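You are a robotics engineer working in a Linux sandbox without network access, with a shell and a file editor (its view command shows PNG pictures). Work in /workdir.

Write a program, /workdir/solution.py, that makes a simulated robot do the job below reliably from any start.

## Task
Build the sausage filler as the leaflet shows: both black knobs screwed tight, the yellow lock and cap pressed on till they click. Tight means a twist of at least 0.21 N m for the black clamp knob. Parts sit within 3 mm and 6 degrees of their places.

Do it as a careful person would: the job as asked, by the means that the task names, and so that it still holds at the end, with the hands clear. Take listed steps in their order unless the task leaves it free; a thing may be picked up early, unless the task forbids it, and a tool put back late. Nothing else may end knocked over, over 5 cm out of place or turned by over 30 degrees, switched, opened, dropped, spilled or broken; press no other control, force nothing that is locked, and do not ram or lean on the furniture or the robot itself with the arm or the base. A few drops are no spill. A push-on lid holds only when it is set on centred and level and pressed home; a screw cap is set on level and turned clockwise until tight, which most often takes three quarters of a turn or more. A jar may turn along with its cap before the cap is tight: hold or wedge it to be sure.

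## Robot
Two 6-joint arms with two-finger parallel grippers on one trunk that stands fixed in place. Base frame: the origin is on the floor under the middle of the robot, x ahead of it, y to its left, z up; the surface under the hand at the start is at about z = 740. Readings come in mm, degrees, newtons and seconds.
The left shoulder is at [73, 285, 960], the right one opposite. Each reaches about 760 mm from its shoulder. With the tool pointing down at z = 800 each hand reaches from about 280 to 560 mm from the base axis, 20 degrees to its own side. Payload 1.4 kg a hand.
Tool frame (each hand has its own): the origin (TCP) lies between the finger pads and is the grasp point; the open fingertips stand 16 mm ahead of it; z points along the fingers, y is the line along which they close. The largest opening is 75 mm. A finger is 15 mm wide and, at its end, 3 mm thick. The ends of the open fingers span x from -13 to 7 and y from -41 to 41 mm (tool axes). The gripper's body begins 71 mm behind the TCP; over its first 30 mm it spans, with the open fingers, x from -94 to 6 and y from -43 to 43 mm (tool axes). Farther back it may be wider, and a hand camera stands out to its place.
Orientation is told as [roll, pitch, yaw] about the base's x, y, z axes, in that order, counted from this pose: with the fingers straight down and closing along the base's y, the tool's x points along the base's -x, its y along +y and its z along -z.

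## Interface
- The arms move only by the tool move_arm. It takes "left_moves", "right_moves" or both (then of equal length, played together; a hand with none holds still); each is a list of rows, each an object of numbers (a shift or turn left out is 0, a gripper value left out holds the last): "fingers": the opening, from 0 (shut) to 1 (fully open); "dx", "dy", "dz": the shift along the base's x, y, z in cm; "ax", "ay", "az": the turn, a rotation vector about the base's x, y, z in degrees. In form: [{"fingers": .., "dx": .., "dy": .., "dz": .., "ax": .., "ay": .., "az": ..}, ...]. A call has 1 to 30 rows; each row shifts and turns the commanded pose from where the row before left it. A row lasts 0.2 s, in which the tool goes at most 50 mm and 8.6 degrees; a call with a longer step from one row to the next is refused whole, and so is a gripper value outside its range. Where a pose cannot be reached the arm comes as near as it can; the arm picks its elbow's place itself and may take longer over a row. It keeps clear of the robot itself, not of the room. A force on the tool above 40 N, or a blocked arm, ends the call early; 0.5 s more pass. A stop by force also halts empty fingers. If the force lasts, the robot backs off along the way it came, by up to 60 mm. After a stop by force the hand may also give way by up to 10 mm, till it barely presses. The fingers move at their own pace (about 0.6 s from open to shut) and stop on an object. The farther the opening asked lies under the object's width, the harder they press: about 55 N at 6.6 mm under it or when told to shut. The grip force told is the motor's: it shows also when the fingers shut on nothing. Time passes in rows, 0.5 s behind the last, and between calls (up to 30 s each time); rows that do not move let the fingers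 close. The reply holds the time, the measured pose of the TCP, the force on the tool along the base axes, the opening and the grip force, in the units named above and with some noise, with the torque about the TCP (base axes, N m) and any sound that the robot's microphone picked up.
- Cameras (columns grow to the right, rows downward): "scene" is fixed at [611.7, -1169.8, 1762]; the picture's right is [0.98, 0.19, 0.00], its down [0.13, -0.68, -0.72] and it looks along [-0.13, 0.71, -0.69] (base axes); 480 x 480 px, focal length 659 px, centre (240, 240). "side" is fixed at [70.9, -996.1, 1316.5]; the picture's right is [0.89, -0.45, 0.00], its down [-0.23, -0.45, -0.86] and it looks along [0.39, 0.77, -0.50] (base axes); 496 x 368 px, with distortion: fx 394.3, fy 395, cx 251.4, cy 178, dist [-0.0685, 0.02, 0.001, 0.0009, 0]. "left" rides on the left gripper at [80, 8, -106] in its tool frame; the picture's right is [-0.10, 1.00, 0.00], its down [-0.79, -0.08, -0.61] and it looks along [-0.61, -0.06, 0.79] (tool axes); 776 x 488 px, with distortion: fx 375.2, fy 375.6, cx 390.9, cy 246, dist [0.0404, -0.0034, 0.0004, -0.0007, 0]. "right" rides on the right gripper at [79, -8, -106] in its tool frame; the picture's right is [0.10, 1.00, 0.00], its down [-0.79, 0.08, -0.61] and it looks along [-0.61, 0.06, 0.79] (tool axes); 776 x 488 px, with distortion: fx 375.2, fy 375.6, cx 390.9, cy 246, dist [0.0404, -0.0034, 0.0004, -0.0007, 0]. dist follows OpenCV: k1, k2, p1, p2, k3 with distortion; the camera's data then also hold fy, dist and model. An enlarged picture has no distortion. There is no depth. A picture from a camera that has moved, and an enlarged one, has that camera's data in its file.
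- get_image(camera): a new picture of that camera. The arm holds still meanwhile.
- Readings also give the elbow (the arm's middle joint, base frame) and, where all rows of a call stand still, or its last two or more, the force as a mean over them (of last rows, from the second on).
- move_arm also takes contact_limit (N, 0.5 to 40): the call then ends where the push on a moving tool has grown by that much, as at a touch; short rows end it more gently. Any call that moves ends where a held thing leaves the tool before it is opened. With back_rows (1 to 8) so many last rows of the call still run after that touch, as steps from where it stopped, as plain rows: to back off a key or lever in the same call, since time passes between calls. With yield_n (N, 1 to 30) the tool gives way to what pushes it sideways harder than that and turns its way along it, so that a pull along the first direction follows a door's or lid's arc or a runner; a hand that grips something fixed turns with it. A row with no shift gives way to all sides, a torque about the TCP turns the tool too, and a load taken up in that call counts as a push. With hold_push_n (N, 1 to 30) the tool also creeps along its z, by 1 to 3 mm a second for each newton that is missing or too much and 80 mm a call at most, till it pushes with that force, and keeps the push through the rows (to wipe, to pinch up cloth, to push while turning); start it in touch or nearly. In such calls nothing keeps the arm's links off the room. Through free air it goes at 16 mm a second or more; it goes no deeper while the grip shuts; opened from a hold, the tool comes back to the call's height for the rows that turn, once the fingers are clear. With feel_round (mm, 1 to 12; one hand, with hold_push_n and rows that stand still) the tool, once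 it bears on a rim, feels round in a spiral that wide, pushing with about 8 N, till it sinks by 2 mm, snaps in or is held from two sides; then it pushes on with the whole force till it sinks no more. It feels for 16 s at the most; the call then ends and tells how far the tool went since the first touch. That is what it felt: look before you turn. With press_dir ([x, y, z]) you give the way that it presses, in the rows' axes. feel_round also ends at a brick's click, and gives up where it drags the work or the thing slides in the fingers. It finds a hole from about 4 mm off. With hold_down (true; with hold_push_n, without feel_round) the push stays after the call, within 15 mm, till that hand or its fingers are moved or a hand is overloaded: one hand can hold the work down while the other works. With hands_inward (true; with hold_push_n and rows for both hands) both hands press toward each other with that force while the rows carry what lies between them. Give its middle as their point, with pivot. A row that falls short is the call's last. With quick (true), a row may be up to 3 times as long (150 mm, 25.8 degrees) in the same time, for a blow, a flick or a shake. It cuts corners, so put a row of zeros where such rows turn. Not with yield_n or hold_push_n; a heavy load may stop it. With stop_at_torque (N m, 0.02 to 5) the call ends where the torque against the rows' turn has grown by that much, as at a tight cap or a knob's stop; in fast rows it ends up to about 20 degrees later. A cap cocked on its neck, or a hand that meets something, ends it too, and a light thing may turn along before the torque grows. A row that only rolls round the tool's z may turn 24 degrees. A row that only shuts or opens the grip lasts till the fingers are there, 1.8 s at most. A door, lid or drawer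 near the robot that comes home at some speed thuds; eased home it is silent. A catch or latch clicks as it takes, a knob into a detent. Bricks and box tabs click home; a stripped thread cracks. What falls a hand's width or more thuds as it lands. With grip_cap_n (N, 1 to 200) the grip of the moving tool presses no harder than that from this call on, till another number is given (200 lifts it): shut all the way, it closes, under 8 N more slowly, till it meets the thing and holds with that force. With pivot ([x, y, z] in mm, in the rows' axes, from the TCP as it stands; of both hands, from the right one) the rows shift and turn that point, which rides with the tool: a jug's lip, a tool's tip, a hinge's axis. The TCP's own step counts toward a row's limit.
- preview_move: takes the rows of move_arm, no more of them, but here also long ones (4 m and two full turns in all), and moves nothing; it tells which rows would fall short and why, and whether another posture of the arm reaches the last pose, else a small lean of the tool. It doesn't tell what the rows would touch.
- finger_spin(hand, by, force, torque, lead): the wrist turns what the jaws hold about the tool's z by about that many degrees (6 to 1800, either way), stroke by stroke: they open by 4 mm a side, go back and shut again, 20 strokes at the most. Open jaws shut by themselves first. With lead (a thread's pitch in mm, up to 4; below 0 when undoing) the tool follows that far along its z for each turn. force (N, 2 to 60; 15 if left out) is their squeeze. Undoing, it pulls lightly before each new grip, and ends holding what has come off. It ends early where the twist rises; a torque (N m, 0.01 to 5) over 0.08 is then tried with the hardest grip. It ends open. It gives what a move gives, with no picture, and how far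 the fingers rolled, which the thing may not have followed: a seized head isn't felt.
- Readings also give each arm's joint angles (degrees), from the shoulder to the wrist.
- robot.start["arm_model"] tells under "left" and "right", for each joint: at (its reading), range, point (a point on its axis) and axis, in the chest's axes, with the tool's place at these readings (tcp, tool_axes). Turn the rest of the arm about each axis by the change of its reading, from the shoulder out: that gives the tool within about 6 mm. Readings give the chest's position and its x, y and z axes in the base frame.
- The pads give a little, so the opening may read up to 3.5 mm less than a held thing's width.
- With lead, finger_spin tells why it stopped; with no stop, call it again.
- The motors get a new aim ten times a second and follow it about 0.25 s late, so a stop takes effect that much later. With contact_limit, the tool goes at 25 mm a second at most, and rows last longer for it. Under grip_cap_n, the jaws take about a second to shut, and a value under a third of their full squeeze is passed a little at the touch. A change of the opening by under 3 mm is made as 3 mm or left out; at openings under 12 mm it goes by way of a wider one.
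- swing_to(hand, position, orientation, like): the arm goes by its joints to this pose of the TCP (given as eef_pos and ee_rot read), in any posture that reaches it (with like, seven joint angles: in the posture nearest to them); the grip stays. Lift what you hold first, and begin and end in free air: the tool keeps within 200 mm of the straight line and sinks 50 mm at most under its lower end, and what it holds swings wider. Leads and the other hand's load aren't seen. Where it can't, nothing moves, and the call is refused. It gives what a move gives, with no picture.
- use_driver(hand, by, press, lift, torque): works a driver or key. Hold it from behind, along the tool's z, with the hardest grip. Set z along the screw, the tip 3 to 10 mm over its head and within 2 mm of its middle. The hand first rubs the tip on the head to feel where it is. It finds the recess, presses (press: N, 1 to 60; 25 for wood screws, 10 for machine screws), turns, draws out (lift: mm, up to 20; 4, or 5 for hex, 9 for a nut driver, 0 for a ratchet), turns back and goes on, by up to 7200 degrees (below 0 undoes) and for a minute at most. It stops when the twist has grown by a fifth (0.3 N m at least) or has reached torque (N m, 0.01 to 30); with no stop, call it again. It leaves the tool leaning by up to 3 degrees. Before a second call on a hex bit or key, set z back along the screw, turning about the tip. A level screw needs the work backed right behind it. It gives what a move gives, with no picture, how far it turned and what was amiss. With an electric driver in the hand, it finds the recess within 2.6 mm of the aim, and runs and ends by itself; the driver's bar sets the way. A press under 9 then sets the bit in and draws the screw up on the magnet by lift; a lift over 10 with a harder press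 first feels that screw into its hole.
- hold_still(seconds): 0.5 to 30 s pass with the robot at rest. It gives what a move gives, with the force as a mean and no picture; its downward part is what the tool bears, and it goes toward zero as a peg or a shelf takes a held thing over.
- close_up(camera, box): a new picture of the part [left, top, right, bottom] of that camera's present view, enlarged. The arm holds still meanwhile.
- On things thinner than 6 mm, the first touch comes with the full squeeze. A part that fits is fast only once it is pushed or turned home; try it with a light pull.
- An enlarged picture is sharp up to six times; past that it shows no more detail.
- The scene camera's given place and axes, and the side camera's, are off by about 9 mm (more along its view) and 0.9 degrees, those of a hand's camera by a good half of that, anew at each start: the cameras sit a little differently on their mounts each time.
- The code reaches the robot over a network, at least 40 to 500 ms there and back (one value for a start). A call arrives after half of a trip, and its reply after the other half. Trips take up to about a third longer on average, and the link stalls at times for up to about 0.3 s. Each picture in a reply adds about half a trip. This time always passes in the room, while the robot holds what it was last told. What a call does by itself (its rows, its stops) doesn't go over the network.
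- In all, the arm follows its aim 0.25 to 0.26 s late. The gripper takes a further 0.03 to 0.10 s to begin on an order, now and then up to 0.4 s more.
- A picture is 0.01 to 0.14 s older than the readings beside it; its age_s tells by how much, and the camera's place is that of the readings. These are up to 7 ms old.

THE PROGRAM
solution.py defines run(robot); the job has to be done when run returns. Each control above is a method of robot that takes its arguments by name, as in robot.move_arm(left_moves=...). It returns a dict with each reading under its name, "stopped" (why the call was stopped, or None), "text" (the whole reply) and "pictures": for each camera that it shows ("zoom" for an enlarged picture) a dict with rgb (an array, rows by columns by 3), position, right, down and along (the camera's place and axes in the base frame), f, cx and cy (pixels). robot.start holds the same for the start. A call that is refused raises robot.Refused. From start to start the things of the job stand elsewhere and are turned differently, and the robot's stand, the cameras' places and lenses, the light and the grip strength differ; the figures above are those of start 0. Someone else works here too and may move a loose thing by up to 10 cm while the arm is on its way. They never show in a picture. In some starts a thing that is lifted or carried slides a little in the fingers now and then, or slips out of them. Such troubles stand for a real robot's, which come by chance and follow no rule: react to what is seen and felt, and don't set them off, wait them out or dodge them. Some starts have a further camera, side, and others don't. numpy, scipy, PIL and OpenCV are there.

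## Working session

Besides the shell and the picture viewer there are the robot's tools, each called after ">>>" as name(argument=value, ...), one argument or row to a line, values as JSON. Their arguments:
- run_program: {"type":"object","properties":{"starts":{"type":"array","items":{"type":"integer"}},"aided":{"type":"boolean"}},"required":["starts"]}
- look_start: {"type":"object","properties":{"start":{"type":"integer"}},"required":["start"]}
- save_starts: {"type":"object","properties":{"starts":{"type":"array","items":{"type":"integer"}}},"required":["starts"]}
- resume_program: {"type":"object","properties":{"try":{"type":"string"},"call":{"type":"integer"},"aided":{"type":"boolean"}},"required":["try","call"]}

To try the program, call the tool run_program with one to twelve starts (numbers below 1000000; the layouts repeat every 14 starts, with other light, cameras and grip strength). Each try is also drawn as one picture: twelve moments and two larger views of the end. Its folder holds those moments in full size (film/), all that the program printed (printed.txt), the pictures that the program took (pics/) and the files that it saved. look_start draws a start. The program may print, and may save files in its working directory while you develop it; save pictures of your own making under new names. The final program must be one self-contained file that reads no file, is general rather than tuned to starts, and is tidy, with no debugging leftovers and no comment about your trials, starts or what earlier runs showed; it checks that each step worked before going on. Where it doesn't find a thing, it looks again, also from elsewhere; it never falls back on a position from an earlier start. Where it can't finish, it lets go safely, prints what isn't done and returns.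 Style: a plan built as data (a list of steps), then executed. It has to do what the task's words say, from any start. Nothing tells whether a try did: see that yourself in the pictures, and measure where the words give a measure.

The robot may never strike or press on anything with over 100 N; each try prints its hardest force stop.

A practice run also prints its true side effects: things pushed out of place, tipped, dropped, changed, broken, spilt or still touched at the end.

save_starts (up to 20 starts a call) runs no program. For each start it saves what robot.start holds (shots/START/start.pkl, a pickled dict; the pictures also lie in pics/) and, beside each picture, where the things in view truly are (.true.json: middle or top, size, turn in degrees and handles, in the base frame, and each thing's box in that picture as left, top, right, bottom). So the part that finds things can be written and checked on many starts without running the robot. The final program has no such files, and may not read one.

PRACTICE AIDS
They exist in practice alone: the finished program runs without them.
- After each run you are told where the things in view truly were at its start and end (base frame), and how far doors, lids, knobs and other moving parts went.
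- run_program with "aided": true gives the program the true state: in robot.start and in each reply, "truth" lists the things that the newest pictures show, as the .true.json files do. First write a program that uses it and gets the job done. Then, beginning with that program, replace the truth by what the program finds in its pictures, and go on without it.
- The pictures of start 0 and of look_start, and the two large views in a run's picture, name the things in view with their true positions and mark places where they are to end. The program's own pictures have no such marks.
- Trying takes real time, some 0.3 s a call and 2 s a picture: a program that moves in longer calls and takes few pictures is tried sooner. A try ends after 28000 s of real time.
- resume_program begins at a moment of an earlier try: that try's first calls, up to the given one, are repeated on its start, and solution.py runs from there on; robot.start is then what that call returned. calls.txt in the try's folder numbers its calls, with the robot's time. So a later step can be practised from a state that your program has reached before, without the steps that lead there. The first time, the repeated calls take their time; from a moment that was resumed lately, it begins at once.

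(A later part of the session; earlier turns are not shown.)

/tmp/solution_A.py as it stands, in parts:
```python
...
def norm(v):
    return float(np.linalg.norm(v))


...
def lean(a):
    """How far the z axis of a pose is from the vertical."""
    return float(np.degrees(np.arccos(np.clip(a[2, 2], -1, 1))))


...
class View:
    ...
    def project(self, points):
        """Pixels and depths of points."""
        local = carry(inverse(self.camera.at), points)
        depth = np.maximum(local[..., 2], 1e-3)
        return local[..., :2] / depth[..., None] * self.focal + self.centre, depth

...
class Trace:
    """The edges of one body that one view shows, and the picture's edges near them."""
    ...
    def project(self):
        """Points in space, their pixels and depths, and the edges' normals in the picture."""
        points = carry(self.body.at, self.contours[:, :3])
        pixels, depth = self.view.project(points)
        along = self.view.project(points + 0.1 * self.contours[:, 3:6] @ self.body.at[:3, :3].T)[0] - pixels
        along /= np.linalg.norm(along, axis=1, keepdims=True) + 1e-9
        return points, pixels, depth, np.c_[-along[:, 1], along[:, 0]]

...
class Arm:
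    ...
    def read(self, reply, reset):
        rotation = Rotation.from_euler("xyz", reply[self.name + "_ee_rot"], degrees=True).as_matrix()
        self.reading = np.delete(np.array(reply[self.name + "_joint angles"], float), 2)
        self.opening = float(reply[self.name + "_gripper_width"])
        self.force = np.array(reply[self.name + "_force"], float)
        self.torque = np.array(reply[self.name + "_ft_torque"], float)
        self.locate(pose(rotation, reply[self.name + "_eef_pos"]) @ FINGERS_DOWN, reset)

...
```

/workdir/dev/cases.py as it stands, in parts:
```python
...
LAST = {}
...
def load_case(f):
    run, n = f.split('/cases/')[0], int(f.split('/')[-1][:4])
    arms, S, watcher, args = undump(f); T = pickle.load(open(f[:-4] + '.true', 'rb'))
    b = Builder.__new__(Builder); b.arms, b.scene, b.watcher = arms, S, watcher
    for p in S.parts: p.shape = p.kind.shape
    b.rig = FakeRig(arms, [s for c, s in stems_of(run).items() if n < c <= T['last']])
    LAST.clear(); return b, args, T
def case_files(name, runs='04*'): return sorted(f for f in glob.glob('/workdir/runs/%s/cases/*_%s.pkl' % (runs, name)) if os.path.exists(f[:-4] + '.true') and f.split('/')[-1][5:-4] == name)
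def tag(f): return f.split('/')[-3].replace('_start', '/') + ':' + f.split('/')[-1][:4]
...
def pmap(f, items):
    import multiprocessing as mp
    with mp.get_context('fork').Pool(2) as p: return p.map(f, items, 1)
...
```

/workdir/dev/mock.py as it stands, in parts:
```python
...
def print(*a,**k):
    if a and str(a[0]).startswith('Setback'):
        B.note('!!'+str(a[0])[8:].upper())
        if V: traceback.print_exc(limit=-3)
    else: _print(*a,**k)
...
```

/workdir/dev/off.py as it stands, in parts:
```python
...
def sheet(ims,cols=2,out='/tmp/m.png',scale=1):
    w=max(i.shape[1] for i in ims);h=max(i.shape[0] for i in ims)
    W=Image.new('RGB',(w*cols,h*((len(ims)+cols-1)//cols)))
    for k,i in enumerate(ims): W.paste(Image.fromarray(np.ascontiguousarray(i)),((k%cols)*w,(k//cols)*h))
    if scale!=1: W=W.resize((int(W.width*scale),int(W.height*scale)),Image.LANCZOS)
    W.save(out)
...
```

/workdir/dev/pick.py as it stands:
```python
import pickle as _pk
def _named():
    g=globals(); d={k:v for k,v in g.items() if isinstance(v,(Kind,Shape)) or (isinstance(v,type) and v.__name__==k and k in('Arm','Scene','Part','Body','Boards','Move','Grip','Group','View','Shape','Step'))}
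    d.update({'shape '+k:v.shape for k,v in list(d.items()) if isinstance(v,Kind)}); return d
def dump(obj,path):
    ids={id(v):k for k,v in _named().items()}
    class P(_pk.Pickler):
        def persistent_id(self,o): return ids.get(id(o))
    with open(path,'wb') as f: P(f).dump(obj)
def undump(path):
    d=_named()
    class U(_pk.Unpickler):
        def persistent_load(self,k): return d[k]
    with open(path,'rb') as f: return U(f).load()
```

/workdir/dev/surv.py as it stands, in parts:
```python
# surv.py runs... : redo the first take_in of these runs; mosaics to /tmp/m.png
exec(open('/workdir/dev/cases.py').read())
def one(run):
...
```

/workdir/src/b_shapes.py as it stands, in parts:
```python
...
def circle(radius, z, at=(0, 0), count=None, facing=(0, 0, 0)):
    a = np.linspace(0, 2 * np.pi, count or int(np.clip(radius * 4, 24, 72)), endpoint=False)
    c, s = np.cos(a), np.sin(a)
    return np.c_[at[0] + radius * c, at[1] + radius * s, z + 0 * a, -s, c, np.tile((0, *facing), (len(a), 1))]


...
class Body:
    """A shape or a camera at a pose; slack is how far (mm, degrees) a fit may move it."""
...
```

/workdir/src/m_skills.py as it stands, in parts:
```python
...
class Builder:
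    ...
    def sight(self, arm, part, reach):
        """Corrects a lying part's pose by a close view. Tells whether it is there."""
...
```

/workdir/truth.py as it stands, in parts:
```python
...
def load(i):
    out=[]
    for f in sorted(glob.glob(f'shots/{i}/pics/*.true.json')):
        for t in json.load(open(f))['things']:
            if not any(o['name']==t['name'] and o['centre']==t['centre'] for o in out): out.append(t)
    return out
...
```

```bash
cd /workdir && for s in 1 6 8; do echo "== $s"; grep -E " sight |lay_down|!!!!|#### truth" runs/050_start$s/log.txt | sed -E 's/ on base est \[[^]]*\] true \[[^]]*\]//; s/ +/ /g' | awk '$0!~/ 5 -> True/' | cut -c1-140 | head -42; done
```

```text
== 1
 60 141.3 sight right black knob 16 -> True sup 0.69/148 err [1.7 2.4 0.5] tilt 0.0/0 yaw 26.4/-16.0
 67 152.3 lay_down Move(right tilt 47->37 cost 4.4) [-6.9 0. 18.4]
 75 170.5 sight right black knob 16 -> True sup 0.50/141 err [-5.9 4.4 -7.4] tilt 0.0/90 yaw -0.0/-131.0
 79 180.5 sight right black knob 16 -> True sup 0.44/163 err [-4.2 4.7 0.7] tilt 90.0/90 yaw 138.3/-131.0
 82 187.8 sight right black knob 16 -> True sup 0.54/164 err [-3.4 5.4 -0.1] tilt 90.0/90 yaw 47.9/-131.0
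 88 196.4 lay_down Move(right tilt 16->54 cost 6.4 rough) [-10.5 0. 9.1]
 95 212.4 sight right black knob 16 -> True sup 0.85/148 no truth
 101 228.6 sight left black knob 16 -> True sup 0.48/148 no truth
 109 241.3 lay_down Move(left tilt 48->35 cost 5.8 rough) [8.1 0. 1.8]
 116 254.0 sight left black knob 16 -> True sup 0.74/162 err [2.3 0.9 0. ] tilt 180.0/180 yaw -180.0/10.0
 122 268.3 sight right yellow cap 16 -> True sup 0.75/90 err [ 2.8 0.2 -0.1] tilt 0.0/0 yaw 16.6/-111.0
 128 277.5 lay_down Move(right tilt 47->37 cost 3.8) [-7. 0. 17.9]
 136 295.2 sight right yellow cap 16 -> True sup 0.61/80 err [-2.7 0.2 0.4] tilt 84.0/87 yaw -62.9/-154.0
 141 305.4 sight right washer 16 -> True sup 0.50/104 err [-0.5 -1. -0. ] tilt 0.0/0 yaw 45.0/-119.0
 149 320.2 lay_down Move(right tilt 53->37 cost 5.2) [-8.4 0. 14.6]
 157 339.7 sight right washer 16 -> True sup 0.43/110 err [-3.2 -0.2 1.7] tilt 90.0/90 yaw -90.4/179.0
 162 352.5 sight right black knob 16 -> True sup 0.69/148 err [0.9 0.5 0.5] tilt 0.0/0 yaw 45.0/10.0
 170 365.2 lay_down Move(right tilt 53->31 cost 4.1) [-6.9 0. 17.6]
 178 382.4 sight right black knob 16 -> True sup 0.52/160 err [-2.5 0.4 2.3] tilt 84.0/90 yaw 41.8/-48.0
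 204 422.9 #### truth [('washer', 0, [390.0, -120.0, 742.0]), ('washer', 90, [360.0, -445.0, 751.0]), ('p knob', 180, [403.0, 17.0, 748.0]),
 208 461.3 sight right black knob 16 -> True sup 0.55/168 err [2.7 1.7 0.9] tilt 90.0/90 yaw -47.1/-48.0
 216 473.9 lay_down Move(right tilt 26->39 cost 7.0 rough) [-9.9 0. 12. ]
 224 491.3 sight right black knob 16 -> True sup 0.72/150 err [-0.1 -2.5 -1.5] tilt 0.0/180 yaw 0.0/-10.0
 228 500.4 sight right black knob 16 -> True sup 0.72/163 err [ 0.2 2.7 -3.7] tilt 0.0/180 yaw 45.0/10.0
 235 511.0 lay_down Move(right tilt 18->18 cost 1.8) [-4. 0. 20.1]
 242 522.4 sight right black knob 16 -> True sup 0.70/162 err [ 0.5 3.2 -3.3] tilt 0.0/180 yaw 36.2/1.0
 246 528.5 sight right yellow cap 16 -> True sup 0.44/89 err [-0.5 1.2 -1.4] tilt 90.0/87 yaw -58.5/-154.0
 249 535.6 sight right yellow cap 16 -> True sup 0.53/70 err [-3. 0.9 -0.5] tilt 90.0/87 yaw -59.4/-154.0
 255 544.2 lay_down Move(right tilt 30->36 cost 7.5 rough) [-9.3 0. 13.3]
 263 563.9 sight right yellow cap 16 -> True sup 0.80/90 err [1.5 1.4 0.1] tilt 0.0/0 yaw -0.5/-50.0
 268 576.5 sight right washer 16 -> True sup 0.45/95 err [-3.1 -0.6 0.9] tilt 90.0/90 yaw 88.3/179.0
 275 587.8 lay_down Move(right tilt 37->23 cost 3.4) [-8.4 0. 14.6]
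 282 603.5 sight right washer 16 -> True sup 0.80/107 err [-0.5 -2.6 1. ] tilt 0.0/0 yaw -0.0/-175.0
 285 610.5 sight right washer 16 -> True sup 0.91/108 err [-0.7 1.3 -0.2] tilt 0.0/0 yaw 30.0/51.0
 291 620.0 lay_down Move(right tilt 10->10 cost 1.1) [-2. 0. 16.8]
 298 631.6 sight right washer 16 -> True sup 0.93/108 err [-0.3 1.5 0.2] tilt 0.0/0 yaw 39.2/61.0
== 6
 63 149.2 sight right black knob 16 -> True sup 0.65/149 err [ 0.3 -2.8 0.4] tilt 0.0/0 yaw -60.0/123.0
 69 158.9 lay_down Move(right tilt 47->37 cost 4.9) [-6.9 0. 18.4]
 77 176.8 sight right black knob 16 -> True sup 0.46/163 err [-0.8 -1.3 -0.1] tilt 84.0/90 yaw -101.1/-12.0
 82 190.3 sight right black knob 16 -> True sup 0.47/141 err [-2.2 -5.5 -0.4] tilt 84.0/90 yaw 77.4/-12.0
 88 200.9 lay_down Move(right tilt 32->43 cost 6.6 rough) [9.7 0. 4.3]
 96 221.2 sight right black knob 16 -> True sup 0.76/150 no truth
 100 229.1 sight right yellow cap 16 -> True sup 0.71/90 no truth
 107 240.0 lay_down Move(right tilt 53->31 cost 5.0) [-7.2 0. 17.1]
 115 258.3 sight right yellow cap 16 -> True sup 0.50/66 no truth
 121 272.9 sight left washer 16 -> True sup 0.77/97 no truth
 124 279.3 sight left washer 16 -> True sup 0.53/97 no truth
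 133 294.2 lay_down Move(left tilt 38->37 cost 3.7) [-8.4 0. 14.6]
 141 313.3 sight left washer 16 -> True sup 0.37/109 no truth
 145 324.5 sight left black knob 16 -> True sup 0.63/148 no truth
 153 336.8 lay_down Move(left tilt 53->31 cost 4.2) [-6.9 0. 17.6]
 161 354.1 sight left black knob 16 -> True sup 0.51/162 no truth
 189 397.8 #### truth []
 193 433.9 sight left black knob 16 -> True sup 0.40/167 no truth
 199 442.9 lay_down Move(left tilt 22->38 cost 5.7 rough) [-9.9 0. 12. ]
 206 459.3 sight left black knob 16 -> True sup 0.50/150 no truth
 212 471.9 sight right black knob 16 -> True sup 0.71/163 no truth
 221 485.6 lay_down Move(right tilt 10->10 cost 1.3) [-3.2 0. 19.8]
 228 496.2 sight right black knob 16 -> True sup 0.68/163 err [-0.1 -4. -2.2] tilt 0.0/180 yaw -43.7/155.0
 232 502.3 sight right yellow cap 16 -> True sup 0.43/89 err [-0.2 -3.7 -0.9] tilt 90.0/87 yaw 75.8/-19.0
 235 509.6 sight right yellow cap 16 -> True sup 0.50/89 err [-1.3 -4.6 -0.9] tilt 90.0/87 yaw 76.0/-19.0
 243 522.0 lay_down Move(right tilt 14->46 cost 6.6 rough) [-10.3 0. 10.6]
 251 540.4 sight right yellow cap 16 -> True sup 0.68/90 err [ 2.7 -4.9 1.4] tilt 0.0/0 yaw -0.3/-140.0
 257 552.7 sight left washer 16 -> True sup 0.47/107 err [-0.7 6.6 1.6] tilt 90.0/90 yaw 82.0/81.0
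 266 567.9 lay_down Move(left tilt 33->32 cost 7.0 rough) [8.8 0. 7.9]
 273 582.3 sight left washer 16 -> True sup 0.95/110 no truth
 279 596.3 sight right washer 16 -> True sup 0.92/108 no truth
 285 606.3 lay_down Move(right tilt 10->10 cost 1.3) [-2. 0. 16.8]
 292 618.6 sight right washer 16 -> True sup 0.94/108 no truth
== 8
 59 152.8 sight right black knob 16 -> True sup 0.49/149 err [-1.2 -3. 1.3] tilt 0.0/0 yaw 90.0/2.0
 65 164.4 lay_down Move(right tilt 53->34 cost 7.6) [-6.9 0. 17.6]
 73 184.0 sight right black knob 16 -> True sup 0.38/139 err [-0.9 -4.3 0.9] tilt 84.0/90 yaw 67.5/-92.0
 73 184.0 !!!! Setback: no toppling topple < guarded
 107 255.1 sight right yellow cap 16 -> True sup 0.66/90 err [ 3.5 -3.8 0.8] tilt 0.0/0 yaw -16.3/-20.0
 115 268.6 lay_down Move(right tilt 47->37 cost 5.3) [-7. 0. 17.9]
 123 289.3 sight right yellow cap 16 -> True sup 0.53/84 err [ 0.9 -2.4 1.2] tilt 84.0/87 yaw -126.7/150.0
 128 304.2 sight right washer 16 -> True sup 0.92/108 err [-0.4 -2.2 0.7] tilt 0.0/0 yaw 45.0/-109.0
 134 315.2 lay_down Move(right tilt 10->10 cost 1.1) [-2. 0. 16.8]
 141 327.6 sight right washer 16 -> True sup 0.93/108 err [-0.5 -3.1 0.3] tilt 0.0/0 yaw 46.9/-108.0
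 144 334.2 sight right washer 16 -> True sup 0.94/108 err [-0.6 -2.9 0.3] tilt 0.0/0 yaw 46.9/-108.0
 153 349.8 lay_down Move(right tilt 10->10 cost 1.2) [-2. 0. 16.8]
 160 361.9 sight right washer 16 -> True sup 0.92/108 err [-0.7 -2.2 0.6] tilt 0.0/0 yaw 54.0/-102.0
 163 368.3 sight right washer 16 -> True sup 0.92/108 err [-0.3 -2.2 0.7] tilt 0.0/0 yaw 54.0/-102.0
 169 379.2 lay_down Move(right tilt 10->10 cost 1.2) [-2. 0. 16.8]
 176 391.3 sight right washer 16 -> True sup 0.90/108 err [-0.3 -2.1 0.4] tilt 0.0/0 yaw 56.0/-101.0
 179 397.5 sight right washer 16 -> True sup 0.93/108 err [-0.7 -1.9 0.7] tilt 0.0/0 yaw 56.0/-101.0
 185 408.2 lay_down Move(right tilt 10->10 cost 1.2) [-2. 0. 16.8]
 192 420.4 sight right washer 16 -> True sup 0.92/108 err [-0.7 -2.8 0.6] tilt 0.0/0 yaw 60.6/-96.0
 198 438.4 sight left washer 16 -> True sup 0.44/105 err [-0.6 -1.1 0.9] tilt 0.0/0 yaw -104.4/-96.0
 209 459.8 lay_down Move(left tilt 53->37 cost 5.0) [-8.4 0. 14.6]
 217 482.1 sight left washer 16 -> True sup 0.41/108 err [-4.8 1.9 1.8] tilt 90.0/90 yaw 148.0/58.0
 223 497.5 sight right black knob 16 -> True sup 0.70/148 err [ 0.8 -4.2 1.6] tilt 0.0/0 yaw -15.0/-171.0
 231 513.3 lay_down Move(right tilt 53->31 cost 3.8) [-6.9 0. 17.6]
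 239 532.6 sight right black knob 16 -> True sup 0.44/143 err [ 1.7 -7.5 0.1] tilt 84.0/90 yaw 46.1/-45.0
 265 578.3 #### truth [('washer', 90, [313.0, 497.0, 751.0]), ('washer', 0, [370.0, 3.0, 742.0]), ('p knob', 90, [267.0, 85.0, 754.0]), ('p 
 269 615.4 sight left black knob 16 -> True sup 0.42/167 err [-3.4 1. 2. ] tilt 90.0/90 yaw 177.9/-92.0
 275 625.8 lay_down Move(left tilt 22->43 cost 6.1 rough) [-9.9 0. 12. ]
 282 643.5 sight left black knob 16 -> True sup 0.51/150 err [-1.1 2.8 2.2] tilt 0.0/0 yaw 2.6/-86.0
 288 660.5 sight right black knob 16 -> True sup 0.42/168 err [2.5 0.8 1. ] tilt 90.0/90 yaw 135.2/-45.0
 294 670.9 lay_down Move(right tilt 20->46 cost 7.4 rough) [-10.3 0. 10.6]
 302 691.2 sight right black knob 16 -> True sup 0.76/148 err [ 3. -4.3 1.7] tilt 180.0/180 yaw 179.8/144.0
 307 703.3 sight right black knob 16 -> True sup 0.40/70 err [ 1.9 -3.2 2.5] tilt 180.0/180 yaw 44.8/144.0
 313 713.3 lay_down Move(right tilt 32->49 cost 8.6 rough) [-5.1 0. -0.7]
 321 732.4 sight right black knob 16 -> True sup 0.46/148 err [ 3.2 -5.3 0.8] tilt 100.0/90 yaw 71.7/-144.0
 325 740.9 sight right black knob 16 -> True sup 0.48/163 err [ 5.3 -8.1 1.5] tilt 90.0/90 yaw -51.4/-144.0
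 328 747.4 sight right black knob 16 -> True sup 0.41/148 err [ 3.7 -8. 2.8] tilt 90.0/90 yaw -144.8/-144.0
 337 763.7 lay_down Move(right tilt 55->10 cost 6.3 rough) [ 5.8 0. 17.3]
 344 780.2 sight right black knob 16 -> True sup 0.74/168 no truth
 348 789.1 sight right black knob 16 -> True sup 0.51/148 no truth
 358 809.9 lay_down Move(right tilt 48->35 cost 6.3 rough) [8.1 0. 1.8]
 366 828.5 sight right black knob 16 -> True sup 0.40/142 err [-4.1 -9.5 1.7] tilt 90.0/90 yaw -127.2/-34.0
```

```bash
cd /workdir && export OMP_NUM_THREADS=1 OPENBLAS_NUM_THREADS=1 && cat > /tmp/p3.py <<'E'
exec(open('/workdir/dev/cases.py').read())
fs=case_files('sight','050*')
def kindof(f):
    arms,S,w,args=undump(f); return args[1].kind.name, args[-1], pickle.load(open(f[:-4]+'.true','rb'))['tilt'], lean(args[1].at)
K=dict(zip(fs,pmap(kindof,fs)))
P=[f for f in fs if K[f][0]=='black knob' and K[f][1]>10 and (K[f][2]!=0 or K[f][3]>5)]
print(len(P))
def one(f):
    b,args,T=load_case(f); arm,part=args[:2]; ok=b.sight(arm,part,args[-1]); v=LAST['fit'][0][0]
    px=v.project(part.middle)[0]; r=26*v.focal[0]/norm(part.middle-v.eye)
    im=np.exp(v.tone)-25; im=np.clip(255*(im/140)**0.6,0,255).astype(np.uint8)
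    t=Trace(v,Body(part.shape,part.at),[part]); 
    M=np.array([[-100/r,0,100+100*px[0]/r],[0,-100/r,100+100*px[1]/r]]); im=cv2.warpAffine(im,M,(200,200))
    for u in t.project()[1]@M[:,:2].T+M[:,2]: cv2.circle(im,(int(u[0]*16),int(u[1]*16)),8,(0,255,0),-1,cv2.LINE_AA,4)
    cv2.putText(im,'%s %.0f/%s'%(tag(f)[4:],lean(part.at),T['tilt']),(2,12),0,.42,(255,0,0),1)
    return im
ims=pmap(one,P[:42]); sheet(ims,7)
E
rm -f /tmp/m.png; python3 /tmp/p3.py
```

```text
63
```

View /tmp/m.png

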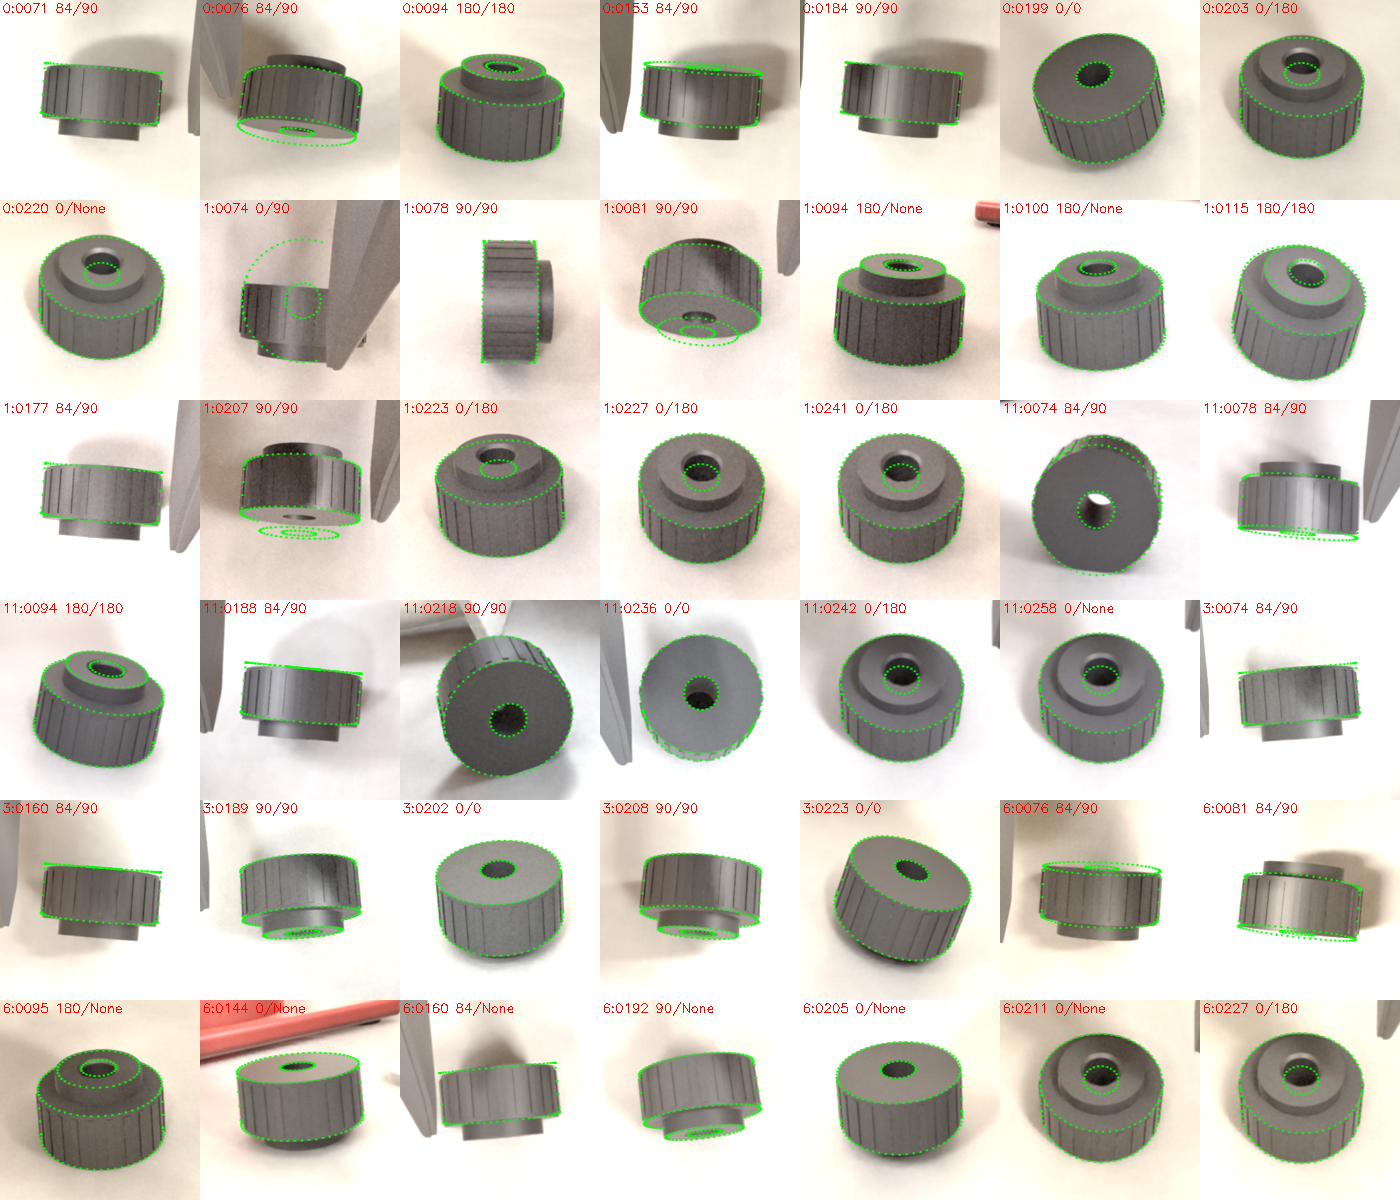

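```bash
cd /workdir; ls; wc -l src/*.py; cat build.sh; ls runs | tail -30
```

```text
__pycache__
build.sh
dev
mont.py
pics
runs
shots
solution.py
src
start0
truth.py
   102 src/a_geometry.py
   173 src/b_shapes.py
   277 src/c_parts.py
   242 src/d_vision.py
   236 src/e_arm.py
    90 src/f_calibration.py
    82 src/i_rig.py
   114 src/j_survey.py
   297 src/k_scene.py
   575 src/l_planning.py
   817 src/m_skills.py
    59 src/n_plan.py
  3064 total
#!/bin/bash
# build.sh            -> final program;  build.sh dev/xN.py [try call] -> harness with that experiment
cd /workdir
if [ -z "$1" ]; then cat src/*.py > solution.py; else
  cat src/*.py dev/harness.py $1 > solution.py
  if [ -n "$2" ]; then echo "RESUME = ('$2', $3)" >> solution.py; else echo "RESUME = None" >> solution.py; fi
fi
python3 -m py_compile solution.py && wc -l solution.py
048_start57
048_start58
048_start59
048_start60
048_start61
048_start62
048_start63
048_start65
048_start66
048_start67
048_start68
048_start69
049_start70
049_start71
049_start72
049_start73
049_start74
049_start75
049_start76
049_start77
049_start78
049_start79
049_start80
049_start81
050_start0
050_start1
050_start11
050_start3
050_start6
050_start8
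```

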